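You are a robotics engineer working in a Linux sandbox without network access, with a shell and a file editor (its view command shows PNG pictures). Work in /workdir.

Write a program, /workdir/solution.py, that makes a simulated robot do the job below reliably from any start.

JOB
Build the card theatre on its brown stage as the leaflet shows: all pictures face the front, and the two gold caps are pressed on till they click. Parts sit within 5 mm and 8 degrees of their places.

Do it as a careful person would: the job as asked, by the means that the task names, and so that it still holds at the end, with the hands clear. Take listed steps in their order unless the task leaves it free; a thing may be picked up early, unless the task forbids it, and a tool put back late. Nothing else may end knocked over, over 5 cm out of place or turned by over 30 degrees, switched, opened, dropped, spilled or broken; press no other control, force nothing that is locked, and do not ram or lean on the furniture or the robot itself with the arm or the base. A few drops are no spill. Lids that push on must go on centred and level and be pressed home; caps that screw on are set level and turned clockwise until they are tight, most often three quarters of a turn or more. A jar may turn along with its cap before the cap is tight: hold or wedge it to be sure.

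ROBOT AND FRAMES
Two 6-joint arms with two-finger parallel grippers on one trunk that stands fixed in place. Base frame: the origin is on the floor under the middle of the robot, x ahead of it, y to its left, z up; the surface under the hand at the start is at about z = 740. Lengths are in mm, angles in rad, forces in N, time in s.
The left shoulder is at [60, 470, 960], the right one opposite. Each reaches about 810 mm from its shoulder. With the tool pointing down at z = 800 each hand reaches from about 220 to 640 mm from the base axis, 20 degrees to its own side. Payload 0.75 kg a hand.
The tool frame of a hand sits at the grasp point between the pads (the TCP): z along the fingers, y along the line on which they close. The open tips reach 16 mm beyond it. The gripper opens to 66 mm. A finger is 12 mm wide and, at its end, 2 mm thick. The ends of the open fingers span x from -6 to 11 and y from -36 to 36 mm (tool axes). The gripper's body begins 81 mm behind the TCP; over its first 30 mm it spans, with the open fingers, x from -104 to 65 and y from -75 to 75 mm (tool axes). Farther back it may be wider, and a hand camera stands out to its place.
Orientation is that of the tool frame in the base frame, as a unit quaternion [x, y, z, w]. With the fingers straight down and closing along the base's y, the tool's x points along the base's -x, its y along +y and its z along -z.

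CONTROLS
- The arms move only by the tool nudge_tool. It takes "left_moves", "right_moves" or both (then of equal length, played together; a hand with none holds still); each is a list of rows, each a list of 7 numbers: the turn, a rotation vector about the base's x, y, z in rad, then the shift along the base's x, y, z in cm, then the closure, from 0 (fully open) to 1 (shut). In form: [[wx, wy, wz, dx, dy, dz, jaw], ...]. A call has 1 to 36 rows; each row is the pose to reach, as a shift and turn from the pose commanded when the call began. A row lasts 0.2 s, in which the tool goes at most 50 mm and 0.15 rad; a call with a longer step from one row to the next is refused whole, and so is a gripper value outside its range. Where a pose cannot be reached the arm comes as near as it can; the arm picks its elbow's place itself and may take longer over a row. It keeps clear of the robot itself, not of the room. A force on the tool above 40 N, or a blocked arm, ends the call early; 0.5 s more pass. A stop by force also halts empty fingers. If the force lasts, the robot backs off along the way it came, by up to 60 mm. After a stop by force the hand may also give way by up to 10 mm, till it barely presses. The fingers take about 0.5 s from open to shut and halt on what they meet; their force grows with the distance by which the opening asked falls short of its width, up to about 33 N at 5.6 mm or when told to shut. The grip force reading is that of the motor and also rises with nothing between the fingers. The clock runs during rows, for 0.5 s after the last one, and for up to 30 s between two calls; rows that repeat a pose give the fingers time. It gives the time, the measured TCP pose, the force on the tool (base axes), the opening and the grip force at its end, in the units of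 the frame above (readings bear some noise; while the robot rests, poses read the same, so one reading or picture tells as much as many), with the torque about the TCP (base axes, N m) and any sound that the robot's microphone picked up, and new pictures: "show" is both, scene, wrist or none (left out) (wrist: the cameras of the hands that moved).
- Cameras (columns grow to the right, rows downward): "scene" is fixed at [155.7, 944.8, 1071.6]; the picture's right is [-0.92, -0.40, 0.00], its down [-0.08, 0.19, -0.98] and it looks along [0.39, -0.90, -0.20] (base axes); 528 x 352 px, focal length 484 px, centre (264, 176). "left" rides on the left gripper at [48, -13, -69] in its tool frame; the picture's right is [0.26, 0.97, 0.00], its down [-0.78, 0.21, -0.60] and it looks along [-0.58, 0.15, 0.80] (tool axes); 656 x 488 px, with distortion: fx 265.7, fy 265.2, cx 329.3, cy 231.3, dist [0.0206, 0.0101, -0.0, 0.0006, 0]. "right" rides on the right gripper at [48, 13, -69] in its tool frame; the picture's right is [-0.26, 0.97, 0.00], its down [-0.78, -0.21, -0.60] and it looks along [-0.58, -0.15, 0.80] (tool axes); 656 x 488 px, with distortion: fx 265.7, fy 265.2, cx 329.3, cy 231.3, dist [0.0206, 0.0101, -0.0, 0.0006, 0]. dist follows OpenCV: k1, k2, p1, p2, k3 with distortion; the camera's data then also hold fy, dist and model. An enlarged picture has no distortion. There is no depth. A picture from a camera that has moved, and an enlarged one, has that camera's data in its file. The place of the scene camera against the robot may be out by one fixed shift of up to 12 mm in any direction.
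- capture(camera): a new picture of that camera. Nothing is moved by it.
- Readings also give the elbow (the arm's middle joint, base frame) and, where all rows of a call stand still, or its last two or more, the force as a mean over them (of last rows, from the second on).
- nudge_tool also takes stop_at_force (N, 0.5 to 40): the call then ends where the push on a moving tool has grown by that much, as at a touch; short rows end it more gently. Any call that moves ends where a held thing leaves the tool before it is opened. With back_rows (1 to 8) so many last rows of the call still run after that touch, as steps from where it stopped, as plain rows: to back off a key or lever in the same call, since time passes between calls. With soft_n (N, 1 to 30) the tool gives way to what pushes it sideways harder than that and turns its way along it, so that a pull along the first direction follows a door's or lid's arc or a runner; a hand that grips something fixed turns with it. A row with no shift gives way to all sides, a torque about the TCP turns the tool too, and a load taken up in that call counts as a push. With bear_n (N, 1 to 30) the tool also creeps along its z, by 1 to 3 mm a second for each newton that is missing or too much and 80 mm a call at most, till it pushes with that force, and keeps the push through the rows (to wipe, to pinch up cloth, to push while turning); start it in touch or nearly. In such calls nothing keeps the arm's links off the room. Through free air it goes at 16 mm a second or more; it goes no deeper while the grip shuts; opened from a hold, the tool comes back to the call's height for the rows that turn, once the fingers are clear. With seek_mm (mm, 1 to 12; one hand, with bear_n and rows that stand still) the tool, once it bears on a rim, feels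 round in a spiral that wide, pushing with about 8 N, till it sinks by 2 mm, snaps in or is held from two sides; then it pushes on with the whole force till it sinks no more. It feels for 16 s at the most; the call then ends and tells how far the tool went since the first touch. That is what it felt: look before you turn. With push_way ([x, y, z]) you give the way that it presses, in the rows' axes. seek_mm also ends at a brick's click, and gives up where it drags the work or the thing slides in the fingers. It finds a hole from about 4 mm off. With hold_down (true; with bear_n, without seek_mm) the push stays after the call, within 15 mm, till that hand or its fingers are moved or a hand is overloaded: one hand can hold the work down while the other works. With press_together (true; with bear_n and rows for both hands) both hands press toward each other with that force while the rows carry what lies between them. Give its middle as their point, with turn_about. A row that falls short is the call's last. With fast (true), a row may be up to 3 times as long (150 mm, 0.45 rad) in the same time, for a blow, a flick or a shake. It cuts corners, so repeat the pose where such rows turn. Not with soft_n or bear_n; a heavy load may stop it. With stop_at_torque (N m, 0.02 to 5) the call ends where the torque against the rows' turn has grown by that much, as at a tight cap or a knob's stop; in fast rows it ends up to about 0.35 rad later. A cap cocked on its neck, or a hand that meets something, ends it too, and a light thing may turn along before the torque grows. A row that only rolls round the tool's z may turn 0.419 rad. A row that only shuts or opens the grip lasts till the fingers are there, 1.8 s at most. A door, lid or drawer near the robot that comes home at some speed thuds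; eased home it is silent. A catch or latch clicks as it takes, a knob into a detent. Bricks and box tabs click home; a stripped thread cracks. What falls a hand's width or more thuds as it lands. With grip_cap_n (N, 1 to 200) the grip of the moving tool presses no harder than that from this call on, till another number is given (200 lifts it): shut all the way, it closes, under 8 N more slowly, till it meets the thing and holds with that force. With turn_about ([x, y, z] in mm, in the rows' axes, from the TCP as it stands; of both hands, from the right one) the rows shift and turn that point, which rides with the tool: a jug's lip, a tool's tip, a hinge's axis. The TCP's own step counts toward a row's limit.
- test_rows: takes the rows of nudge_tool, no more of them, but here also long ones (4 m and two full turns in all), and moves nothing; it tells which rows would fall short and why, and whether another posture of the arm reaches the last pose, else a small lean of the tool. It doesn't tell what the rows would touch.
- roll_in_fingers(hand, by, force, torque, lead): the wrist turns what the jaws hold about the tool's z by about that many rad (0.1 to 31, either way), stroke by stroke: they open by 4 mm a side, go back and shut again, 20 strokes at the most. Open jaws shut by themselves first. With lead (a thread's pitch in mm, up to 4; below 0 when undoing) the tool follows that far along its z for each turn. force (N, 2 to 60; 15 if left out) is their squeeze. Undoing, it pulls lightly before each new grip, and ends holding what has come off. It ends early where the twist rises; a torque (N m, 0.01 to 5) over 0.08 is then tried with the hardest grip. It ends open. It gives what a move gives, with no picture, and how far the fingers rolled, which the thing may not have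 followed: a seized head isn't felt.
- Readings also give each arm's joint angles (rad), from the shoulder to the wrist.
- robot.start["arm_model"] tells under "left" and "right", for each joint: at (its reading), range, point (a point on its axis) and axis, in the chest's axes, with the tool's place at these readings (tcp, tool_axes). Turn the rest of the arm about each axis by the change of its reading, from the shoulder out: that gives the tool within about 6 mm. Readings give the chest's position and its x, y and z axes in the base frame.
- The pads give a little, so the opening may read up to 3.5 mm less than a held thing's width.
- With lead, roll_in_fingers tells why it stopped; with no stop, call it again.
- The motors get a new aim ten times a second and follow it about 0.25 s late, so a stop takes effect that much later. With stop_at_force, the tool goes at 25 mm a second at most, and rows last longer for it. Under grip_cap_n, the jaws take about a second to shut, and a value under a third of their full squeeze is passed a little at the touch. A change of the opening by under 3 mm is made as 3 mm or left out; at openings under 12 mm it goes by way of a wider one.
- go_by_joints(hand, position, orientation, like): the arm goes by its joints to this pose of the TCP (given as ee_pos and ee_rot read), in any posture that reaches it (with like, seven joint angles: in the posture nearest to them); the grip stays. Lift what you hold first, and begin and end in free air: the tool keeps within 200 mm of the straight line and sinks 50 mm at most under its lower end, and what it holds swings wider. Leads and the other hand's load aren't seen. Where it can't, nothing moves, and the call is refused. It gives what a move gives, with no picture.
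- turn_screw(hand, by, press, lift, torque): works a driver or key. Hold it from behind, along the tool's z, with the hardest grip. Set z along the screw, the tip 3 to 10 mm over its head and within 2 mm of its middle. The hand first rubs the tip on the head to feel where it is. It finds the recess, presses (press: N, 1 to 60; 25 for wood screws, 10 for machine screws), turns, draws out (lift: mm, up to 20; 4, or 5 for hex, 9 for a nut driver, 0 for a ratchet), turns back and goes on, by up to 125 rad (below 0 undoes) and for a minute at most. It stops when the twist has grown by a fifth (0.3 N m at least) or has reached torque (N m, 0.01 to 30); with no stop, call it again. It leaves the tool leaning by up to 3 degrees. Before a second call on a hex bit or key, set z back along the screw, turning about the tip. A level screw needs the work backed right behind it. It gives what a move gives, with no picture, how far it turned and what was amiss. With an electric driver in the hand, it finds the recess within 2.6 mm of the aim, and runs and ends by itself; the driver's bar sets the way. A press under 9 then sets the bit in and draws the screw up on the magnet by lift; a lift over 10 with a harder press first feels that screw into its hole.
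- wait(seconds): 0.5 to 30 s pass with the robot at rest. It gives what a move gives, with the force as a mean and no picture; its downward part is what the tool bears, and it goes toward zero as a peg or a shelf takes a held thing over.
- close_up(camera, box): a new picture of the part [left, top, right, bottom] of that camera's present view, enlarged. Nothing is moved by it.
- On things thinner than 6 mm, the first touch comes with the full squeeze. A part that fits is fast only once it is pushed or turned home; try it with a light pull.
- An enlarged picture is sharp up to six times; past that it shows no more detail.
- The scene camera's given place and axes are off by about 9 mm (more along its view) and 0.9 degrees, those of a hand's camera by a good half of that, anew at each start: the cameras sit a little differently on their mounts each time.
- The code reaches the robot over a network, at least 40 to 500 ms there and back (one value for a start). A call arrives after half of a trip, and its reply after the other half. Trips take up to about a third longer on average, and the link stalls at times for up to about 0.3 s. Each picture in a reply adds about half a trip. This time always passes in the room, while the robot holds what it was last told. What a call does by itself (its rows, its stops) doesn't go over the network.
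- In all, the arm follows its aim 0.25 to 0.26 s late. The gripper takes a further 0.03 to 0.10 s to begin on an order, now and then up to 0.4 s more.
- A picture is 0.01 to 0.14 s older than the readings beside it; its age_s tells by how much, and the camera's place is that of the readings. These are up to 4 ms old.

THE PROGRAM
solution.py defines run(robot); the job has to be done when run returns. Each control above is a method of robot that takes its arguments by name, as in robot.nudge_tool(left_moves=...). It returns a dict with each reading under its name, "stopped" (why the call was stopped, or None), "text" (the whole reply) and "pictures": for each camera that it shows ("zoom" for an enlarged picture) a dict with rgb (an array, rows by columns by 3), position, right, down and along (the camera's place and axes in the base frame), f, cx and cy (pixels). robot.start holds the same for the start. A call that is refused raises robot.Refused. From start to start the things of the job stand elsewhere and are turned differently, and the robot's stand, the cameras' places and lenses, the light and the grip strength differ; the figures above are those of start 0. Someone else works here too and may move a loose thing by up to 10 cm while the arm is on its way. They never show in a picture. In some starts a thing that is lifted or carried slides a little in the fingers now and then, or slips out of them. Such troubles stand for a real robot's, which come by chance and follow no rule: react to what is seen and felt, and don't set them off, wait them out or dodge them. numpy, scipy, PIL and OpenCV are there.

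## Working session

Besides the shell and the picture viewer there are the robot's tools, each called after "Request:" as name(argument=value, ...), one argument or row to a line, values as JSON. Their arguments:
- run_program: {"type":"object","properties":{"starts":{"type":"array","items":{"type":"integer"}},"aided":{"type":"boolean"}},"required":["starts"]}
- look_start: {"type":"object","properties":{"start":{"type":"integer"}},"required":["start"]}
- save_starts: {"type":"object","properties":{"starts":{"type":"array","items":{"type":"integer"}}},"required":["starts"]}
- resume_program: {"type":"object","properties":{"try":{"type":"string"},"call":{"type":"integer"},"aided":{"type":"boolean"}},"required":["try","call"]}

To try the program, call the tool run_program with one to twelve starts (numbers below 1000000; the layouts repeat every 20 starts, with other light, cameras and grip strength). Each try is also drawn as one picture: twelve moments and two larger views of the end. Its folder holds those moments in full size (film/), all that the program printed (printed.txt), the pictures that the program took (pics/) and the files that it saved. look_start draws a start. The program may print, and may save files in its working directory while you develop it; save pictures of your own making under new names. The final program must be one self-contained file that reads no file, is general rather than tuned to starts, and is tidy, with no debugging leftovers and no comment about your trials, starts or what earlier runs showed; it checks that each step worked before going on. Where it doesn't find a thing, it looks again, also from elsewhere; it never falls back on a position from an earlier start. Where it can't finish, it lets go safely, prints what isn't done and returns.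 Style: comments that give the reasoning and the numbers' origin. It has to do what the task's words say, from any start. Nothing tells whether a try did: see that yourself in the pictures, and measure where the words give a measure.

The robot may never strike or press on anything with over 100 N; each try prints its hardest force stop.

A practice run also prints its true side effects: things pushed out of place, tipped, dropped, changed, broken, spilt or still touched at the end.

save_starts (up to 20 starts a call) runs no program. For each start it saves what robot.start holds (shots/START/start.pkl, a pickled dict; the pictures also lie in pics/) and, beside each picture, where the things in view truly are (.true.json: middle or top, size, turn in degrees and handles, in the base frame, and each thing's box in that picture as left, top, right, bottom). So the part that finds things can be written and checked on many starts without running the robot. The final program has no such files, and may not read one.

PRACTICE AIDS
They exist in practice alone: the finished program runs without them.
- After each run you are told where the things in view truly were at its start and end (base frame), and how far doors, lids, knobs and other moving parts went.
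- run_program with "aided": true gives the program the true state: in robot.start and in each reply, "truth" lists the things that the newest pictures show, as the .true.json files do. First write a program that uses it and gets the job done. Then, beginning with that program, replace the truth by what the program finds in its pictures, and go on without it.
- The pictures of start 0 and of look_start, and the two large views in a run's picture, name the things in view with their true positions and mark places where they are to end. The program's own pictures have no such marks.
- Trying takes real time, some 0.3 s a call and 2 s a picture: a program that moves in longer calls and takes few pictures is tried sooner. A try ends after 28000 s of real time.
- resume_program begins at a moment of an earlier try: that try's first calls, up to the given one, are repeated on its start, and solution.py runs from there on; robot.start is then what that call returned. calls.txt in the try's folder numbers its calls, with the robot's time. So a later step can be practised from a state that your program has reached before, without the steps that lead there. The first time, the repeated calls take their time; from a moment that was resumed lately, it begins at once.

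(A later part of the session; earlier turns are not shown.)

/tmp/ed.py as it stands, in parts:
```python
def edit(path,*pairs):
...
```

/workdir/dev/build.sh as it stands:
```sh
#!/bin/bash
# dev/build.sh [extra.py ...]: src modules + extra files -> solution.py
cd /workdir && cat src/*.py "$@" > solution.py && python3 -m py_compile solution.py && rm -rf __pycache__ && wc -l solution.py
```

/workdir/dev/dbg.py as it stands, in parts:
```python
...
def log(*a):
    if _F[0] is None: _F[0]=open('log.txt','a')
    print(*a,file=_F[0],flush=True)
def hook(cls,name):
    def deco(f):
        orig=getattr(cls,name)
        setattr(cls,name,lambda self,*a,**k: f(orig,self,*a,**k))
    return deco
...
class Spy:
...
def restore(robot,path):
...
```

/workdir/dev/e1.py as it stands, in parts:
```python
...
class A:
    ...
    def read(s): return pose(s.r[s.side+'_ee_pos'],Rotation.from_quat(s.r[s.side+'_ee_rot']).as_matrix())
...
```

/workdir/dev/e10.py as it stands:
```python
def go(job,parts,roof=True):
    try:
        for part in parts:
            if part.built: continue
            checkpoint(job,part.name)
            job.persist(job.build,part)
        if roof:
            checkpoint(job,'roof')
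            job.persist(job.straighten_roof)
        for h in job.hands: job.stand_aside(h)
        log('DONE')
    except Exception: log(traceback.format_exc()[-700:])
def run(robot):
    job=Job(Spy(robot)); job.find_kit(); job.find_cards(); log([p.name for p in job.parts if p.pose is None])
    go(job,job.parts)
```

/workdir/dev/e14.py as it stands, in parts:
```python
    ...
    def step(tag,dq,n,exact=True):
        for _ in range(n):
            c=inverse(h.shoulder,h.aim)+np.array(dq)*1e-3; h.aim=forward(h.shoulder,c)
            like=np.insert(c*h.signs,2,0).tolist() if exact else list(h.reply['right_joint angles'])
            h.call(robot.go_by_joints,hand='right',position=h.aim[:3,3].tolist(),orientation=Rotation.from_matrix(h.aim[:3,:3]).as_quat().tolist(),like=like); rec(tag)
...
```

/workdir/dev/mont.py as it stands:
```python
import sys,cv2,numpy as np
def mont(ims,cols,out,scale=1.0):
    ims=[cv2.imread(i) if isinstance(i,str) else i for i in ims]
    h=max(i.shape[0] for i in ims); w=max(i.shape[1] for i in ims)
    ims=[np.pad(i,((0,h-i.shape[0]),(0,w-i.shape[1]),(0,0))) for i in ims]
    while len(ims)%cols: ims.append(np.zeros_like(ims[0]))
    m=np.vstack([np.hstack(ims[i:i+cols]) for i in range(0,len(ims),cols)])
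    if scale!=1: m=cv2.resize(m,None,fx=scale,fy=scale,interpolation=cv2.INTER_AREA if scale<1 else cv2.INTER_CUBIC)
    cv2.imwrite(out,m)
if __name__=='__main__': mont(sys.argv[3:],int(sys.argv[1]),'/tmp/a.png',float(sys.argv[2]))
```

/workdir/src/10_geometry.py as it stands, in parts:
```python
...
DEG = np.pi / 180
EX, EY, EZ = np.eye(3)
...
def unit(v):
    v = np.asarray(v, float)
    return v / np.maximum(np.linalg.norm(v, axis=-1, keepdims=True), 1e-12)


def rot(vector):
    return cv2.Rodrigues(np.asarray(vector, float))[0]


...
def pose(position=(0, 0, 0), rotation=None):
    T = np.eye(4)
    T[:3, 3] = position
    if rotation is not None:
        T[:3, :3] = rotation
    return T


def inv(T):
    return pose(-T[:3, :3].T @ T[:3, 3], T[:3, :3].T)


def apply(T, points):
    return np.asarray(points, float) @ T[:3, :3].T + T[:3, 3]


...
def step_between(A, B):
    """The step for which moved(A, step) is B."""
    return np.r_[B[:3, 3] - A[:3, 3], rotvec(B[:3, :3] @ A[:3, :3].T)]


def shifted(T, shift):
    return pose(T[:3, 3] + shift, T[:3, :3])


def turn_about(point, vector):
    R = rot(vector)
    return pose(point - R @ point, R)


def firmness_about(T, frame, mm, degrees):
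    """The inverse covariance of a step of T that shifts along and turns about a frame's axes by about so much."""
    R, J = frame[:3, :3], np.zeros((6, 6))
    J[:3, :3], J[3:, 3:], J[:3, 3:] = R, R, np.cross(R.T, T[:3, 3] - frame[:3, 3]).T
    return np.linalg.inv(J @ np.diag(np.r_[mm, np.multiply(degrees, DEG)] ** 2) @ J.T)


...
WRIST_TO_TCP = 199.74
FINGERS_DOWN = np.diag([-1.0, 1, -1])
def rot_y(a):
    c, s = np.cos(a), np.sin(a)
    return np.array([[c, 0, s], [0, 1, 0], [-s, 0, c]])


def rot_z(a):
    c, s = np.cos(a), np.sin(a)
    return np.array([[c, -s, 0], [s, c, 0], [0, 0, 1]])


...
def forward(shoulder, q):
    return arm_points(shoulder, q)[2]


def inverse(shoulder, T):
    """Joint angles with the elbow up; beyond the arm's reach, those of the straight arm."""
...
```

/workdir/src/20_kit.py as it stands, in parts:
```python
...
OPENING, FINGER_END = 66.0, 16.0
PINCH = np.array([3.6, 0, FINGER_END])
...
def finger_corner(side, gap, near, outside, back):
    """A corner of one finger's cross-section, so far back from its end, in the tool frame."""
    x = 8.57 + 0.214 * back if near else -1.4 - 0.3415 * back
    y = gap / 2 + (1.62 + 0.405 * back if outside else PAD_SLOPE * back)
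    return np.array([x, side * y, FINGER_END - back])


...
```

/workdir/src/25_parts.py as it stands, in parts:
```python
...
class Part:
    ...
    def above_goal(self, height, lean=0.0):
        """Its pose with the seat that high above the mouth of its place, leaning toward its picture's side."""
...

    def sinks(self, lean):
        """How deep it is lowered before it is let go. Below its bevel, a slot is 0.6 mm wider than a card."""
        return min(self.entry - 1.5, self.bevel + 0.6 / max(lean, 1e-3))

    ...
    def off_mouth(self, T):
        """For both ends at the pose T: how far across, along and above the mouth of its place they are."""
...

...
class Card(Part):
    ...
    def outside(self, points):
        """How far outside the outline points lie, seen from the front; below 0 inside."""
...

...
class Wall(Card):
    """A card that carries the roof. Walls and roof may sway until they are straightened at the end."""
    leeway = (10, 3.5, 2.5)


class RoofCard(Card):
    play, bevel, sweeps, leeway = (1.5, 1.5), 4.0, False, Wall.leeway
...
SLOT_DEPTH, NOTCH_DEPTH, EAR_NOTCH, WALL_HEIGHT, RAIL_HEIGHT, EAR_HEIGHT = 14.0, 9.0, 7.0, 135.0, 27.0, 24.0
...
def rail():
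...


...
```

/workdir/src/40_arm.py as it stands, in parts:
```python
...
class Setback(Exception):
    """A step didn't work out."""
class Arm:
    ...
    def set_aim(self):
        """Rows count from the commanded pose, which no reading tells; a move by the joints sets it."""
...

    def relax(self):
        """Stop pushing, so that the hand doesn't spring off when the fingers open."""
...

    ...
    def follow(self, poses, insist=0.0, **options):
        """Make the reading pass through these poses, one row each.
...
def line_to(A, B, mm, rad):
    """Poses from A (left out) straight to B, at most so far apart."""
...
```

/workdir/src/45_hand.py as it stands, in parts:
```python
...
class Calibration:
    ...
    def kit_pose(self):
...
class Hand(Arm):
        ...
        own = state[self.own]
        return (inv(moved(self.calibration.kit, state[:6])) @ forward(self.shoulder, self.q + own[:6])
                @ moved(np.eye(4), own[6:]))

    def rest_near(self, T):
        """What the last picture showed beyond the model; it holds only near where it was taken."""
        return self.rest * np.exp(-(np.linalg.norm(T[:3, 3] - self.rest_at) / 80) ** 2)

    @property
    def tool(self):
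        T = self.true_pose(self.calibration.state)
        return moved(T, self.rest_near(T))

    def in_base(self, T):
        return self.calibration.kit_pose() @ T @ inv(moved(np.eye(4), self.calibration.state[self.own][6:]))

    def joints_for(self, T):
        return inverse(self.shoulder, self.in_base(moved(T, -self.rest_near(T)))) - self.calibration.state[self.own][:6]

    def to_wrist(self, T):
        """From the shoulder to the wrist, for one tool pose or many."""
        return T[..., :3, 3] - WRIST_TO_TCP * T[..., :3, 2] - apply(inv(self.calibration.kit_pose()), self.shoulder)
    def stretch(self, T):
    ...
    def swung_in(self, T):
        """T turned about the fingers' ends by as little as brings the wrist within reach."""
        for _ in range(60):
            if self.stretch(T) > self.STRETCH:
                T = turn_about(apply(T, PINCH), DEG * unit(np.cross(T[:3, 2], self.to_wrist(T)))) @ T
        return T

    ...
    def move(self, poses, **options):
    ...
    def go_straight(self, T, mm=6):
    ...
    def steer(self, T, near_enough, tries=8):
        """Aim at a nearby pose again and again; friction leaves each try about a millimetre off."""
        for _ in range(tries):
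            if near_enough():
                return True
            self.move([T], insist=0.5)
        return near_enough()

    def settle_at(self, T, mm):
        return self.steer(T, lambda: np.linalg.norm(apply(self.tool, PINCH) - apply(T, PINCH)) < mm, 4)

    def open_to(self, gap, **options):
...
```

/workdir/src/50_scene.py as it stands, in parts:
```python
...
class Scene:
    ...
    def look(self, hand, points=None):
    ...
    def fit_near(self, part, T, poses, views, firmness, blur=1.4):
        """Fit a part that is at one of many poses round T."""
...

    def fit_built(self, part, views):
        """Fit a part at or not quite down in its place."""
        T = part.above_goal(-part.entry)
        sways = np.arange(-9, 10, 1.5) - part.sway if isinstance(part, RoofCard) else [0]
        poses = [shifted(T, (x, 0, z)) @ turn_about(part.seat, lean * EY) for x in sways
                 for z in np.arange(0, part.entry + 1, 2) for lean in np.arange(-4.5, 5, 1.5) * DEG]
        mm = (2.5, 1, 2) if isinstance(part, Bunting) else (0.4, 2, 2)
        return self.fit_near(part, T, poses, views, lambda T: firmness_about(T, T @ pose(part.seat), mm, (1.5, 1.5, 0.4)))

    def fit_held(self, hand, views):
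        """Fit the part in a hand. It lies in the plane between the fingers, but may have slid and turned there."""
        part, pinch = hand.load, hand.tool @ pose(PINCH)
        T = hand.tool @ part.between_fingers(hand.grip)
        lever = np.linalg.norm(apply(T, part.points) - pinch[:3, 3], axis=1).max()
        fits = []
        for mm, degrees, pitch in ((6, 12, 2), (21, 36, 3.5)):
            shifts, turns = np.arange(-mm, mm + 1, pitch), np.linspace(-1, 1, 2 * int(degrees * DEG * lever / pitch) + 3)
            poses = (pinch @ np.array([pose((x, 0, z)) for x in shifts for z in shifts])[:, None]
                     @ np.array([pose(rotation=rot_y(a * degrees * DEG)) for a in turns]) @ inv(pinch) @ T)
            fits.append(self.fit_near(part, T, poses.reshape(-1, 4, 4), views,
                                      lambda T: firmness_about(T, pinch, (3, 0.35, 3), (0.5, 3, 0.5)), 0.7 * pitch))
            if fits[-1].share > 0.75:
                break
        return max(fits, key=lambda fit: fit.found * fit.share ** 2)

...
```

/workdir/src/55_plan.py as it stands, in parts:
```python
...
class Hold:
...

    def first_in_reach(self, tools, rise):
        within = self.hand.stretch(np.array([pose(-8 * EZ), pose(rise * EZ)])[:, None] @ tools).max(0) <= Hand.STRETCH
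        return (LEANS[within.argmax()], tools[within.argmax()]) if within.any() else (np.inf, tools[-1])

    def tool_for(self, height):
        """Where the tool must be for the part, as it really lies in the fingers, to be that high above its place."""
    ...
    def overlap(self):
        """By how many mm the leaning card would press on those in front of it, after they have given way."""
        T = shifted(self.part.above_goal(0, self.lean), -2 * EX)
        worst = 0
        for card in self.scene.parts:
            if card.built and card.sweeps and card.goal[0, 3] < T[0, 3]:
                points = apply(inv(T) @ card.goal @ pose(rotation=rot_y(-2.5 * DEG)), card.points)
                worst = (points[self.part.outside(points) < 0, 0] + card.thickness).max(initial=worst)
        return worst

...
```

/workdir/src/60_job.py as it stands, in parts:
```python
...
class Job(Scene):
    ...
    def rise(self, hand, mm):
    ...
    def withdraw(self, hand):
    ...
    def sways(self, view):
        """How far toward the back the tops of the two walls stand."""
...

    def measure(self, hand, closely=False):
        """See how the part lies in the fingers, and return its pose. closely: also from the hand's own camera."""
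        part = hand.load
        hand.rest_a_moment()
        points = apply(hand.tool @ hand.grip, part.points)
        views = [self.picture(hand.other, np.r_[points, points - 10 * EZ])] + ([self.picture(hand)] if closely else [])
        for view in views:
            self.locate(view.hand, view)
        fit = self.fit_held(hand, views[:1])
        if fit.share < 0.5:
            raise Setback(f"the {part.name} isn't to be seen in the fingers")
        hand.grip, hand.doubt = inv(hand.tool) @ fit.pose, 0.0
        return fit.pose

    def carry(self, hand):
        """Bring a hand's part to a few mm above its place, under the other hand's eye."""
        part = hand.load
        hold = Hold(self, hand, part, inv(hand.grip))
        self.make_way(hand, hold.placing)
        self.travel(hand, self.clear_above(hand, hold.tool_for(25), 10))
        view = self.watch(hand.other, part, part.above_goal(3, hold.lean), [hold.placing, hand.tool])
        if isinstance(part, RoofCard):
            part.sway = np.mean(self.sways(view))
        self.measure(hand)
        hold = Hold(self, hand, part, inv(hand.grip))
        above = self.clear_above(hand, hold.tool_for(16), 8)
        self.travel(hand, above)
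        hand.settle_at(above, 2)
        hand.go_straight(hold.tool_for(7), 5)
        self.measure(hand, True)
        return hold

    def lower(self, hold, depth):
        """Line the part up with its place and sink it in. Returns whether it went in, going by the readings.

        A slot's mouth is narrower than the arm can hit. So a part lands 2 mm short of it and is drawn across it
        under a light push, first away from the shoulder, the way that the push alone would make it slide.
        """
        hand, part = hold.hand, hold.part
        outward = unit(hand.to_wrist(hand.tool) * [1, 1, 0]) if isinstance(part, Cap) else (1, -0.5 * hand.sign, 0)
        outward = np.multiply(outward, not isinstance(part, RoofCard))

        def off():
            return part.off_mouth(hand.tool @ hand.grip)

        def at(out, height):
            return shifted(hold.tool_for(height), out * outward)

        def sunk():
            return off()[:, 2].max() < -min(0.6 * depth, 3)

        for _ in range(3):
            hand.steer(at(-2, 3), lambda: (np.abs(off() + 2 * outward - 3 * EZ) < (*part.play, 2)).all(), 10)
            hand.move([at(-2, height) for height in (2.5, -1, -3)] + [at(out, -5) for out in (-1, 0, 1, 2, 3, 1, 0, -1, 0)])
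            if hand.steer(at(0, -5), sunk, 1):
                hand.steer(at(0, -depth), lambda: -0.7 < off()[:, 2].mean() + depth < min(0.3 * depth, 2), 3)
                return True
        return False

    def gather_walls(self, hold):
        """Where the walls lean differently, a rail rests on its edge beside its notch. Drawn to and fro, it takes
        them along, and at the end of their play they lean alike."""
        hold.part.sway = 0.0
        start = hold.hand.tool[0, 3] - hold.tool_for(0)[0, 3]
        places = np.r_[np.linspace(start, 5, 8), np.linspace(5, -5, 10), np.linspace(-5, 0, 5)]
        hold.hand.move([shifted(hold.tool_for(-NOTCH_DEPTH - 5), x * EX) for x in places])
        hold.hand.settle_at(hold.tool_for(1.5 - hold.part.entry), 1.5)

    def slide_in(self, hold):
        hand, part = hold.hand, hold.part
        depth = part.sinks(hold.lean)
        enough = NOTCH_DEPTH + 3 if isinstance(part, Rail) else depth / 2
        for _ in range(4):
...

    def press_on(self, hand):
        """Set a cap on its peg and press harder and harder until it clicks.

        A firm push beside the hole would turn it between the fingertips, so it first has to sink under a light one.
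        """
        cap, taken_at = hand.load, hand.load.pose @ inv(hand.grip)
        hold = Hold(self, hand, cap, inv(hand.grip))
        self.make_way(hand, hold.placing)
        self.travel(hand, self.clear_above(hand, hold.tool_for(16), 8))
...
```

View /tmp/a.png

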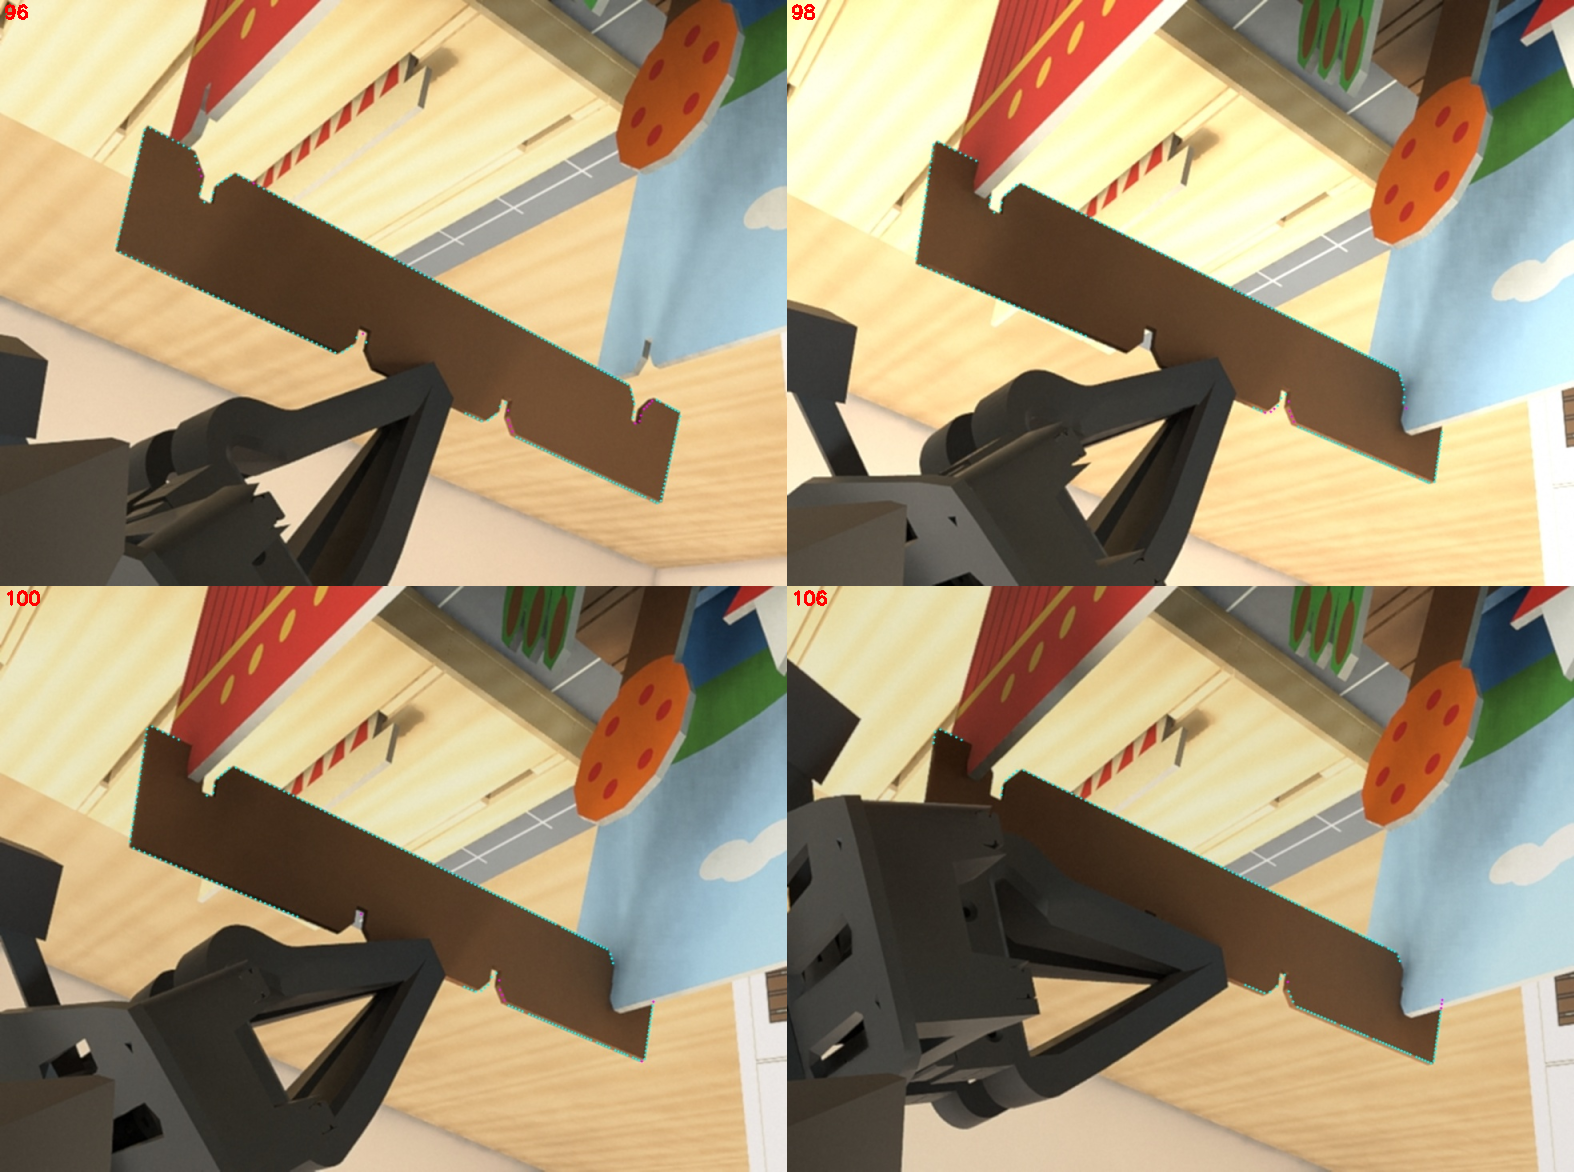

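```bash
cd /workdir && cat > dev/e15.py <<'EOF'
def run(robot):
    job=Job(Spy(robot)); data=[]
    for x in job.hands: x.set_aim()
    for h in job.hands:
        h.follow(line_to(h.pose,pose((350,380*h.sign,1080),rot_z(-h.sign*45*DEG)@FINGERS_DOWN),30,.1))
    rng=np.random.default_rng(1)
    for h in job.hands:
        home=h.pose
        R=rot_y(-19*DEG)@rot(-h.sign*40*DEG*EX)@rot_z(-h.sign*90*DEG)@FINGERS_DOWN
        T=pose((610,13*h.sign,960),R)
        w=T[:3,3]-WRIST_TO_TCP*T[:3,2]-h.shoulder; T=shifted(T,-unit(w)*(np.linalg.norm(w)-591))
        h.follow(line_to(h.pose,T,30,.1))
        send=h.send
        for variant in ('plain','tiny','wig1','wig2','dither'):
            def s(aims,**k):
                a=aims[-1]
                more={'plain':[], 'tiny':[shifted(a,.02*EZ),a]*2,'wig1':[shifted(a,z*EZ) for z in (.7,-.7,.7,0)],
                      'wig2':[shifted(a,z*EZ) for z in (1.5,-1.5,1.5,-1.5,1.5,0)],
                      'dither':[shifted(a,z*EZ) for z in (4,-4,3,-3,2,-2,1,0)]}[variant]
                return send(aims+more,**k)
            h.send=s
            for i in range(22):
                G=shifted(T,rng.uniform(-1,1,3)*[3,3,4]); q0,a0=h.q.copy(),h.aim.copy()
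                h.follow([G]); data.append((h.side,variant,G,h.pose.copy(),q0,h.q.copy(),a0,h.aim.copy(),h.shoulder))
        h.send=send
        h.follow(line_to(h.pose,home,30,.1))
    pickle.dump(data,open('data.pkl','wb'))
EOF
dev/build.sh dev/dbg.py dev/e15.py
cat > dev/a15.py <<'EOF'
exec(open('/workdir/dev/lib.py').read())
np.set_printoptions(precision=1,suppress=True,linewidth=200,floatmode='fixed')
for f in sys.argv[1:]:
    data=pickle.load(open(f,'rb'))
    for key in dict.fromkeys((d[0],d[1]) for d in data):
        D=[d for d in data if (d[0],d[1])==key][1:]
        e=np.array([step_between(d[2],d[3]) for d in D]); lag=np.array([inverse(d[8],d[2])-d[5] for d in D])*1e3
        print(f[-12:-9],f'{key[0][0]} {key[1]:7s}','mean',e.mean(0)[:3],'sd',e.std(0)[:3],'rot sd',e.std(0)[3:]*1e3,'joint mean',lag.mean(0),'sd',lag.std(0))
EOF
```

```text
2038 solution.py
```

Request:
run_program(
  starts=[3,4],
  aided=true,
)

```text
start 3: the program ran to its end; ended at 440 s after 228 calls; force stops 0; side effects: none; picture: runs/034_start3/film.png
truly, at the start (base frame, mm): blue waves card middle [490.0, 352.0, 775.0], turned -90.0 degrees; teal waves card middle [490.0, -177.0, 779.0], turned -90.0 degrees; duck figure middle [490.0, 239.0, 790.0], turned -90.0 degrees; frog figure middle [490.0, -257.0, 787.0], turned -90.0 degrees; boat figure middle [490.0, -317.0, 797.0], turned -90.0 degrees; reeds card middle [545.0, 247.0, 800.0], turned -90.0 degrees; reeds card middle [545.0, -177.0, 800.0], turned -90.0 degrees; blossom tree middle [543.0, 347.0, 808.0], turned -90.0 degrees; autumn tree middle [543.0, -277.0, 808.0], turned -90.0 degrees; backdrop middle [708.0, 307.0, 827.0], turned -90.0 degrees; curtain arch middle [713.0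, -237.0, 827.0], turned -90.0 degrees; roof rail middle [600.0, 307.0, 773.0], turned -90.0 degrees; roof rail middle [600.0, -237.0, 773.0], turned -90.0 degrees; purple bunting card middle [655.0, 307.0, 779.0], turned -90.0 degrees; cream bunting card middle [655.0, -237.0, 779.0], turned -90.0 degrees; footlight cap middle [475.0, 119.0, 765.0], turned -90.0 degrees
truly, at the end (base frame, mm): blue waves card middle [490.0, 352.0, 775.0], turned -90.0 degrees; teal waves card middle [490.0, -177.0, 779.0], turned -90.0 degrees; duck figure middle [490.0, 239.0, 790.0], turned -90.0 degrees; frog figure middle [490.0, -257.0, 787.0], turned -90.0 degrees; boat figure middle [490.0, -317.0, 797.0], turned -90.0 degrees; reeds card middle [545.0, 247.0, 800.0], turned -90.0 degrees; reeds card middle [545.0, -177.0, 800.0], turned -90.0 degrees; blossom tree middle [543.0, 347.0, 808.0], turned -90.0 degrees; autumn tree middle [543.0, -277.0, 808.0], turned -90.0 degrees; backdrop middle [708.0, 307.0, 827.0], turned -90.0 degrees; curtain arch middle [713.0, -237.0, 827.0], turned -90.0 degrees; roof rail middle [600.0, 307.0, 773.0], turned -90.0 degrees; roof rail middle [600.0, -237.0, 773.0], turned -90.0 degrees; purple bunting card middle [655.0, 307.0, 779.0], turned -90.0 degrees; cream bunting card middle [655.0, -237.0, 779.0], turned -90.0 degrees; footlight cap middle [475.0, 119.0, 765.0], turned -90.0 degrees

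start 4: the program ran to its end; ended at 442 s after 228 calls; force stops 0; side effects: none; picture: runs/034_start4/film.png
truly, at the start (base frame, mm): blue waves card middle [490.0, 352.0, 775.0], turned -90.0 degrees; teal waves card middle [490.0, -177.0, 779.0], turned -90.0 degrees; duck figure middle [490.0, 239.0, 790.0], turned -90.0 degrees; frog figure middle [490.0, -257.0, 787.0], turned -90.0 degrees; boat figure middle [490.0, -317.0, 797.0], turned -90.0 degrees; reeds card middle [545.0, 247.0, 800.0], turned -90.0 degrees; reeds card middle [545.0, -177.0, 800.0], turned -90.0 degrees; blossom tree middle [543.0, 347.0, 808.0], turned -90.0 degrees; autumn tree middle [543.0, -277.0, 808.0], turned -90.0 degrees; backdrop middle [708.0, 307.0, 827.0], turned -90.0 degrees; curtain arch middle [713.0, -237.0, 827.0], turned -90.0 degrees; roof rail middle [600.0, 307.0, 773.0], turned -90.0 degrees; roof rail middle [600.0, -237.0, 773.0], turned -90.0 degrees; purple bunting card middle [655.0, 307.0, 779.0], turned -90.0 degrees; cream bunting card middle [655.0, -237.0, 779.0], turned -90.0 degrees; footlight cap middle [476.0, 68.0, 765.0], turned 57.0 degrees
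truly, at the end (base frame, mm): blue waves card middle [490.0, 352.0, 775.0], turned -90.0 degrees; teal waves card middle [490.0, -177.0, 779.0], turned -90.0 degrees; duck figure middle [490.0, 239.0, 790.0], turned -90.0 degrees; frog figure middle [490.0, -257.0, 787.0], turned -90.0 degrees; boat figure middle [490.0, -317.0, 797.0], turned -90.0 degrees; reeds card middle [545.0, 247.0, 800.0], turned -90.0 degrees; reeds card middle [545.0, -177.0, 800.0], turned -90.0 degrees; blossom tree middle [543.0, 347.0, 808.0], turned -90.0 degrees; autumn tree middle [543.0, -277.0, 808.0], turned -90.0 degrees; backdrop middle [708.0, 307.0, 827.0], turned -90.0 degrees; curtain arch middle [713.0, -237.0, 827.0], turned -90.0 degrees; roof rail middle [600.0, 307.0, 773.0], turned -90.0 degrees; roof rail middle [600.0, -237.0, 773.0], turned -90.0 degrees; purple bunting card middle [655.0, 307.0, 779.0], turned -90.0 degrees; cream bunting card middle [655.0, -237.0, 779.0], turned -90.0 degrees; footlight cap middle [475.0, -49.0, 765.0], turned -90.0 degrees
```

```bash
cd /workdir && python3 dev/a15.py runs/034_start*/data.pkl | tr -s ' '
```

```text
rt3 l plain mean [-0.3 -0.7 -0.4] sd [0.9 1.0 2.0] rot sd [2.7 3.5 2.7] joint mean [ 1.2 -1.4 1.4 -0.5 -0.0 0.6] sd [ 2.0 6.1 13.4 4.8 7.8 5.1]
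rt3 l tiny mean [-0.2 -0.4 -0.1] sd [1.0 1.3 1.4] rot sd [2.1 2.7 3.4] joint mean [ 0.9 0.5 -1.2 -0.9 1.9 0.3] sd [2.2 4.3 8.6 4.3 5.8 5.5]
rt3 l wig1 mean [0.2 0.1 0.8] sd [1.1 1.2 4.1] rot sd [4.0 5.0 3.2] joint mean [-0.2 -0.8 4.1 -1.0 -2.5 0.4] sd [ 2.2 6.1 15.3 5.3 8.3 7.3]
rt3 l wig2 mean [ 0.1 -0.2 0.6] sd [1.3 1.4 2.1] rot sd [4.0 5.0 3.9] joint mean [ 0.1 -2.2 6.2 -1.3 -3.9 2.8] sd [ 2.6 4.9 11.4 3.9 4.7 7.4]
rt3 l dither mean [-0.0 -0.1 1.1] sd [1.6 1.6 4.7] rot sd [3.9 6.2 3.9] joint mean [ 0.2 -0.3 4.0 -1.2 -2.5 0.4] sd [ 3.1 7.2 13.1 3.1 6.6 6.1]
rt3 r plain mean [ 0.1 -0.6 0.8] sd [0.7 1.1 1.5] rot sd [2.1 4.4 3.1] joint mean [ 0.7 5.9 -9.6 -1.5 6.5 4.7] sd [ 1.7 5.6 11.9 3.5 5.6 5.7]
rt3 r tiny mean [0.1 0.1 0.4] sd [0.8 0.9 2.5] rot sd [4.0 4.2 2.1] joint mean [-0.3 1.5 -2.3 0.3 3.2 1.1] sd [ 1.5 5.6 11.3 4.6 5.9 4.9]
rt3 r wig1 mean [-0.1 -0.1 -0.4] sd [1.1 0.6 3.0] rot sd [4.1 4.9 3.5] joint mean [-0.4 1.2 -3.4 1.2 2.5 -0.1] sd [ 1.2 6.4 10.7 4.3 5.1 5.0]
rt3 r wig2 mean [0.2 0.2 0.5] sd [1.1 0.9 2.2] rot sd [2.4 4.9 3.8] joint mean [-0.5 0.1 0.8 1.3 1.2 -0.8] sd [ 1.4 5.2 13.4 4.2 6.5 5.1]
rt3 r dither mean [-0.1 -0.4 -0.4] sd [1.2 0.8 3.1] rot sd [3.9 5.5 3.9] joint mean [ 0.2 1.8 -4.2 0.8 1.8 1.1] sd [ 1.8 5.8 11.5 5.6 5.1 7.3]
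rt4 l plain mean [0.1 0.3 1.0] sd [1.0 0.9 2.7] rot sd [3.3 5.1 3.2] joint mean [-0.1 3.4 -3.6 -0.7 2.6 -1.0] sd [1.7 5.6 7.6 2.8 4.3 4.4]
rt4 l tiny mean [-0.1 0.3 -0.3] sd [0.7 0.5 2.0] rot sd [2.3 2.9 2.5] joint mean [-0.2 1.0 -2.5 -0.5 0.7 -0.8] sd [1.1 4.5 9.6 3.6 6.1 4.0]
rt4 l wig1 mean [ 0.3 0.1 -0.8] sd [0.9 0.8 3.8] rot sd [4.5 6.0 2.6] joint mean [-0.0 -4.5 7.2 -2.8 -4.6 3.0] sd [ 0.9 2.9 11.0 2.9 6.2 3.3]
rt4 l wig2 mean [ 0.2 -0.1 0.0] sd [0.9 0.5 1.7] rot sd [2.1 4.3 2.9] joint mean [-0.2 -4.5 9.5 -1.8 -6.6 2.4] sd [0.9 3.6 9.7 3.4 5.4 5.1]
rt4 l dither mean [ 0.2 -0.0 -0.1] sd [0.9 0.7 1.9] rot sd [3.0 2.8 4.6] joint mean [-0.1 -2.2 4.4 -1.0 -2.3 1.8] sd [ 1.2 4.6 10.5 4.5 5.1 6.6]
rt4 r plain mean [-0.2 0.2 0.2] sd [1.2 0.9 1.4] rot sd [2.4 4.5 2.5] joint mean [-1.0 2.6 -4.5 1.2 3.6 0.6] sd [1.9 4.5 8.5 2.7 5.5 3.8]
rt4 r tiny mean [ 0.4 -0.1 -0.2] sd [0.4 0.6 1.4] rot sd [2.2 3.6 1.6] joint mean [ 0.6 -2.4 3.8 0.2 -1.5 0.4] sd [1.1 4.0 6.7 3.3 4.8 4.6]
rt4 r wig1 mean [0.5 0.1 0.2] sd [0.7 0.6 1.1] rot sd [2.2 4.1 3.0] joint mean [ 0.5 -2.2 4.2 -0.5 -0.8 0.0] sd [0.9 4.1 8.9 3.4 5.4 3.8]
rt4 r wig2 mean [ 0.2 -0.3 0.1] sd [0.9 0.8 1.8] rot sd [3.6 4.6 4.3] joint mean [ 0.5 -0.4 1.4 0.8 -1.4 -0.1] sd [ 1.2 4.6 12.6 5.0 7.4 6.7]
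rt4 r dither mean [ 0.3 -0.3 0.2] sd [1.0 0.6 1.9] rot sd [3.1 4.2 3.9] joint mean [ 0.6 1.2 -2.1 -0.6 1.8 0.8] sd [ 0.8 5.2 12.4 4.6 6.9 5.9]
```

```bash
cd /workdir && cat dev/ed.py && python3 - <<'EOF'
exec(open('/workdir/dev/ed.py').read())
edit('/workdir/src/60_job.py',
(("    def lower(self, hold, depth):","    def press_on(self, hand):"),'''    def lower(self, hold, depth):
        """Line the part up with its place and sink it in. Returns whether it went in, going by the readings.

        A slot's mouth is narrower than the arm can hit. So a part lands 2 mm short of it and is drawn across it
        under a light push (the arm gives 2 mm to a newton), first away from the shoulder, the way that the push
        alone would make it slide. A card that is wedged would lift the stage, so that is never drawn back.
        """
        hand, part = hold.hand, hold.part
        across = unit(hand.to_wrist(hand.tool) * [1, 1, 0]) if isinstance(part, Cap) else part.slotted * EX
        landing = -2 * across + part.slotted * hand.sign * 0.7 * EY

        def off():
            return part.off_mouth(hand.tool @ hand.grip)

        def at(shift, height):
            return shifted(hold.tool_for(height), shift)

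        hand.steer(at(landing, 3), lambda: (np.abs(off() - landing - 3 * EZ) < (*part.play, 2)).all(), 10)
        hand.move([at(landing, height) for height in (2.5, -1, -3, -5.5)])
        way = [landing * 2 / 3, landing / 3] + [out * across for out in (0, 0.7, 1.4, 2.1, 2.8)]
        way += [] if hold.wedged else way[-2::-1]
        if not hand.creep([at(shift, -5.5) for shift in way], lambda: off()[:, 2].max() < -min(0.55 * depth, 3)):
            return False
        if not hold.wedged:
            hand.steer(hold.tool_for(-depth), lambda: -0.7 < off()[:, 2].mean() + depth < min(0.3 * depth, 2), 3)
        return True

    @staticmethod
    def gather_walls(hand, rail):
        """Where the walls lean differently, a rail takes only the one that leans less far forward. It draws that
        one forward, and slides over the other, till they lean alike and the second notch drops home."""
        start = hand.tool
        ahead = rail.sway + rail.off_mouth(start @ hand.grip)[:, 1].mean() * rail.goal[0, 1] + Wall.SWAY
        hand.creep([shifted(start, (-x, 0, -7)) for x in np.arange(1, ahead + 2.5)],
                   lambda: hand.tool[2, 3] < start[2, 3] - 3.5)
        rail.sway = ahead - Wall.SWAY + hand.tool[0, 3] - start[0, 3]

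    def slide_in(self, hold):
        hand, part = hold.hand, hold.part
        depth = part.sinks(hold.lean)
        enough = NOTCH_DEPTH + 2 if isinstance(part, Rail) else 1.4 if hold.wedged else depth / 2
        for _ in range(6):
            self.lower(hold, depth)
            off = part.off_mouth(self.measure(hand, True))
            if isinstance(part, Rail) and -enough < off[:, 2].max() < -part.bevel:
                self.gather_walls(hand, part)
                off = part.off_mouth(self.measure(hand, True))
            if off[:, 2].max() < -enough and np.abs(off[:, 0]).max() < 2 * part.play[0] + 1:
                break
            self.rise(hand, 7 - off[:, 2].min())
            if isinstance(part, RoofCard):
                self.note_sway(part, self.look(hand.other))
            self.measure(hand, True)
        else:
            raise Setback(f"the {part.name} doesn't go in")
        hand.load, part.pose = None, part.above_goal(-part.entry)
        if hold.wedged:
            self.push_upright(hold)
        else:
            hand.relax()
            hand.open_to(part.opening)
        self.withdraw(hand)

    @staticmethod
    def push_upright(hold):
        """A leaning card, its foot in the slot, slides in by itself as the front finger pushes it upright."""
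        hand, card, start = hold.hand, hold.part, hold.hand.tool
        widest, upright = 10 + 30 * hold.lean, inv(card.above_goal(-8, DEG))

        def to_go(T, gap):
            """How far the front finger is from the upright card, less a millimetre for the last step."""
            points = apply(upright @ T, [finger_corner(-np.sign(start[0, 1]), gap, near, 0, back)
                                         for near in (0, 1) for back in range(0, 31, 3)])
            return -2 - points[card.outside(points) < max(card.outside(points).min() + 3, 0), 0].max()

        end = start
        for _ in range(3):
            end = hand.swung_in(shifted(end, (to_go(end, widest) + 4) * EX))
        # The card is under tension and could spring away, so the fingers open only as the hand goes on.
        hand.open_to(6)
        for T in line_to(start, end, np.clip(hold.pinch[2] / 35, 0.8, 2.5), 0.02):
            if to_go(hand.tool, hand.gap) < 0:
                break
            hand.jaw = 1 - (6 + 3.5 * (min(T[0, 3] - start[0, 3], widest - 6) // 3.5)) / OPENING
            hand.move([T])
        # That takes the finger off the card before the hand rises.
        hand.open_to(max(hand.gap + 7, card.opening))

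'''),
('''        if isinstance(part, RoofCard):
            part.sway = np.mean(self.sways(view))
''','''        if isinstance(part, RoofCard):
            self.note_sway(part, view)
'''),
('''    def measure(self, hand, closely=False):''','''    def note_sway(self, part, view):
        part.sway = (np.max if isinstance(part, Rail) else np.mean)(self.sways(view))

    def measure(self, hand, closely=False):'''))
edit('/workdir/src/45_hand.py',
('''    def settle_at(self, T, mm):''','''    def creep(self, poses, there):
        """Go on from pose to pose until there() holds. Unlike steering, this never turns back."""
        for T in poses:
            if there():
                return True
            self.move([T, T])
        return there()

    def settle_at(self, T, mm):'''),
('''            self.move([T], insist=0.5)''','''            self.move([T, T], insist=0.5)'''),
('''as brings the wrist within reach."""
        for _ in range(60):
            if self.stretch(T) > self.STRETCH:''','''as brings the wrist well within reach."""
        for _ in range(60):
            if self.stretch(T) > self.STRETCH - 4:'''))
edit('/workdir/src/55_plan.py',
('''    def first_in_reach(''','''    @property
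    def wedged(self):
        """Whether the card leans too much to go all the way into its slot."""
        return self.part.slotted and self.lean > self.part.UPRIGHT

    def first_in_reach('''),("card.sweeps","card.slotted"))
s=open('/workdir/src/25_parts.py').read().replace('sweeps','slotted').replace('''    leeway = (10, 3.5, 2.5)
''','''    leeway = (10, 3.5, 2.5)
    # How far its slot lets its notches sway to either side.
    SWAY = 6.5
''')
open('/workdir/src/25_parts.py','w').write(s)
EOF
grep -n "def press_on" src/60_job.py; grep -n sweeps src/*
```

```text
def edit(path,*pairs):
    s=open(path).read()
    for a,b in pairs:
        if isinstance(a,tuple):
            i=s.index(a[0]); j=s.index(a[1],i) if a[1] else len(s); s=s[:i]+b+s[j:]
        else:
            assert s.count(a)==1,(s.count(a),a); s=s.replace(a,b)
    open(path,'w').write(s)
252:    def press_on(self, hand):
```

```bash
cd /workdir && python3 - <<'EOF'
exec(open('/workdir/dev/ed.py').read())
edit('/workdir/src/60_job.py',
(('''        ahead = rail.sway + rail.off''','''    def slide_in'''),'''
        def sway():
            return (hand.tool @ hand.grip)[0, 3] - rail.goal[0, 3]

        hand.creep([shifted(start, (-x, 0, -7)) for x in np.arange(1, sway() + Wall.SWAY + 4)],
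                   lambda: sway() < -Wall.SWAY - 0.5)
        rail.sway = sway()

'''),
('''        for _ in range(3):
            hand.go_straight(hold.tool_for(5), 5)''','''        for _ in range(6):
            hand.go_straight(hold.tool_for(5), 5)'''))
edit('/workdir/src/50_scene.py',
(('''    def fit_built(self, part, views):''','''    def fit_held'''),'''    def fit_built(self, part, views):
        """Fit a part at or not quite down in its place; failing that, one that has also tipped over there."""
        T, fits = part.above_goal(-part.entry), []
        sways = np.arange(-9, 10, 1.5) - part.sway if isinstance(part, RoofCard) else [0]
        mm = (2.5, 1, 2) if isinstance(part, Bunting) else (0.4, 2, 2)
        tipped = min(part.entry / part.ends[0, 1] / 2, 15 * DEG) * np.linspace(-1, 1, 21 if part.slotted else 9)
        for leans, rolls in ((np.arange(-4.5, 5, 1.5), [0]), (np.arange(-21 if part.slotted else -9, 10, 1.5), tipped)):
            turns = np.array([turn_about(part.seat, (roll, lean * DEG, 0)) for lean in leans for roll in rolls])
            poses = np.array([shifted(T, (x, 0, z)) for x in sways for z in np.arange(0, part.entry + 1, 2)])
            fits.append(self.fit_near(part, T, (poses[:, None] @ turns).reshape(-1, 4, 4), views,
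                                      lambda T: firmness_about(T, T @ pose(part.seat), mm, (1.5, 1.5, 0.4))))
            if fits[-1].share > 0.7:
                break
        return max(fits, key=lambda fit: fit.found * fit.share ** 2)

'''))
EOF
cat > dev/trace.py <<'EOF'
_J=[None,None]
def truth_line(job,hold):
    r=job.robot._r.capture(camera=hold.hand.other.side); out=''
    T=job.calibration.kit_pose()@hold.part.goal
    for t in r.get('truth') or []:
        n=t.get('name','')
        if 'stage' in n or (hold.part.name.replace('left ','').replace('right ','') in n and abs(t['centre'][1]-T[1,3])<40): out+=f" | {n[:5]} {t['centre']} y{t['yaw']} t{t['tilt']}"
    return out.replace('.0','')
@hook(Job,'slide_in')
def _(o,self,hold):
    _J[:]=self,hold
    try: o(self,hold)
    finally: _J[0]=None
TRUTH=[False]
@hook(Arm,'send')
def _(o,self,*a,**k):
    r=o(self,*a,**k)
    if _J[0]:
        job,hold=_J
        who=[f.name for f in traceback.extract_stack()[::-1] if f.name not in ('_','<lambda>','follow','move','send')][0]
        if who!='steer': log('       >',who[:6],hold.part.off_mouth(self.tool@self.grip).mean(0) if self.load else apply(self.tool,PINCH)-hold.part.above_goal(0)[:3,3],f'g{self.gap}',np.round(self.reply[self.side+'_wrist_force']).astype(int),truth_line(job,hold) if TRUTH[0] and not self.load else '')
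    return r
EOF
cat > dev/e13.py <<'EOF'
def run(robot):
    TRUTH[0]=True
    job=restore(Spy(robot),'/workdir/runs/030_start3/ck_0466_right_reeds.pkl')
    go(job,job.parts[8:12],False)
EOF
dev/build.sh dev/dbg.py dev/trace.py dev/e13.py
```

```text
2073 solution.py
```

Request:
resume_program(
  try="030_start3",
  call=466,
  aided=true,
)

```text
start 3: the program crashed; ended at 690 s after 1 calls; force stops 0; side effects: none; picture: runs/035_start3/film.png
truly, at the start (base frame, mm): blue waves card middle [490.0, 352.0, 775.0], turned -90.0 degrees; teal waves card middle [490.0, -177.0, 779.0], turned -90.0 degrees; duck figure middle [490.0, 239.0, 790.0], turned -90.0 degrees; frog figure middle [490.0, -257.0, 787.0], turned -90.0 degrees; boat figure middle [490.0, -317.0, 797.0], turned -90.0 degrees; reeds card middle [545.0, 247.0, 800.0], turned -90.0 degrees; reeds card middle [545.0, -177.0, 800.0], turned -90.0 degrees; blossom tree middle [543.0, 347.0, 808.0], turned -90.0 degrees; autumn tree middle [543.0, -277.0, 808.0], turned -90.0 degrees; backdrop middle [708.0, 307.0, 827.0], turned -90.0 degrees; curtain arch middle [713.0, -237.0, 827.0], turned -90.0 degrees; roof rail middle [600.0, 307.0, 773.0], turned -90.0 degrees; roof rail middle [600.0, -237.0, 773.0], turned -90.0 degrees; purple bunting card middle [655.0, 307.0, 779.0], turned -90.0 degrees; cream bunting card middle [655.0, -237.0, 779.0], turned -90.0 degrees; footlight cap middle [475.0, 119.0, 765.0], turned -90.0 degrees
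truly, at the end (base frame, mm): blue waves card middle [588.0, 35.0, 776.0], turned -90.0 degrees; teal waves card middle [650.0, 34.0, 780.0], turned -90.0 degrees; duck figure middle [608.0, 54.0, 791.0], turned -90.0 degrees; frog figure middle [608.0, 4.0, 788.0], turned -90.0 degrees; boat figure middle [671.0, 27.0, 798.0], turned -91.0 degrees; reeds card middle [631.0, 93.0, 801.0], turned -90.0 degrees; reeds card middle [545.0, -177.0, 800.0], turned -90.0 degrees; blossom tree middle [545.0, 347.0, 808.0], turned -90.0 degrees; autumn tree middle [545.0, -277.0, 808.0], turned -90.0 degrees; backdrop middle [710.0, 307.0, 827.0], turned -90.0 degrees; curtain arch middle [713.0, -237.0, 827.0], turned -90.0 degrees; roof rail middle [600.0, 307.0, 773.0], turned -90.0 degrees; roof rail middle [600.0, -237.0, 773.0], turned -90.0 degrees; purple bunting card middle [655.0, 307.0, 779.0], turned -90.0 degrees; cream bunting card middle [655.0, -237.0, 779.0], turned -90.0 degrees; footlight cap middle [539.0, 69.0, 776.0], turned -90.0 degrees
Traceback (most recent call last):
  File "solution.py", line 2073, in run
    go(job,job.parts[8:12],False)
    ^^
NameError: name 'go' is not defined
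```

```bash
cd /workdir; grep -E "^       >|BUILT|SETB|^==|Error|!!" runs/035_start3/log.txt | tr -s ' ' | cut -c1-130 | head -90
```

```text
grep: runs/035_start3/log.txt: No such file or directory
```

```bash
cd /workdir && python3 - <<'EOF'
s=open('dev/e10.py').read(); i=s.index('def run(robot)')
open('dev/dbg.py','a').write(s[:i]); open('dev/e10.py','w').write(s[i:])
EOF
dev/build.sh dev/dbg.py dev/trace.py dev/e13.py
```

```text
2085 solution.py
```

Request:
resume_program(
  try="030_start3",
  call=466,
  aided=true,
)

```text
start 3: the program ran to its end; ended at 1210 s after 378 calls; force stops 0; side effects: none; picture: runs/036_start3/film.png
truly, at the start (base frame, mm): blue waves card middle [490.0, 352.0, 775.0], turned -90.0 degrees; teal waves card middle [490.0, -177.0, 779.0], turned -90.0 degrees; duck figure middle [490.0, 239.0, 790.0], turned -90.0 degrees; frog figure middle [490.0, -257.0, 787.0], turned -90.0 degrees; boat figure middle [490.0, -317.0, 797.0], turned -90.0 degrees; reeds card middle [545.0, 247.0, 800.0], turned -90.0 degrees; reeds card middle [545.0, -177.0, 800.0], turned -90.0 degrees; blossom tree middle [543.0, 347.0, 808.0], turned -90.0 degrees; autumn tree middle [543.0, -277.0, 808.0], turned -90.0 degrees; backdrop middle [708.0, 307.0, 827.0], turned -90.0 degrees; curtain arch middle [713.0, -237.0, 827.0], turned -90.0 degrees; roof rail middle [600.0, 307.0, 773.0], turned -90.0 degrees; roof rail middle [600.0, -237.0, 773.0], turned -90.0 degrees; purple bunting card middle [655.0, 307.0, 779.0], turned -90.0 degrees; cream bunting card middle [655.0, -237.0, 779.0], turned -90.0 degrees; footlight cap middle [475.0, 119.0, 765.0], turned -90.0 degrees
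truly, at the end (base frame, mm): blue waves card middle [588.0, 36.0, 776.0], turned -93.0 degrees; teal waves card middle [650.0, 33.0, 780.0], turned -93.0 degrees; duck figure middle [609.0, 54.0, 791.0], turned -93.0 degrees; frog figure middle [608.0, 5.0, 788.0], turned -93.0 degrees; boat figure middle [673.0, 24.0, 798.0], turned -93.0 degrees; reeds card middle [632.0, 92.0, 801.0], turned -93.0 degrees; reeds card middle [627.0, -23.0, 801.0], turned -93.0 degrees; blossom tree middle [545.0, 347.0, 808.0], turned -90.0 degrees; autumn tree middle [668.0, 9.0, 791.0], turned -103.0 degrees; backdrop middle [710.0, 307.0, 827.0], turned -90.0 degrees; curtain arch middle [709.0, -237.0, 827.0], turned -90.0 degrees; roof rail middle [600.0, 307.0, 773.0], turned -90.0 degrees; roof rail middle [599.0, -237.0, 773.0], turned -90.0 degrees; purple bunting card middle [655.0, 307.0, 779.0], turned -90.0 degrees; cream bunting card middle [654.0, -237.0, 779.0], turned -90.0 degrees; footlight cap middle [541.0, 73.0, 776.0], turned -93.0 degrees
Trying again: the autumn tree isn't in its place
Trying again: the autumn tree isn't to be seen
Trying again: the autumn tree isn't to be seen
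Trying again: the autumn tree isn't to be seen
```

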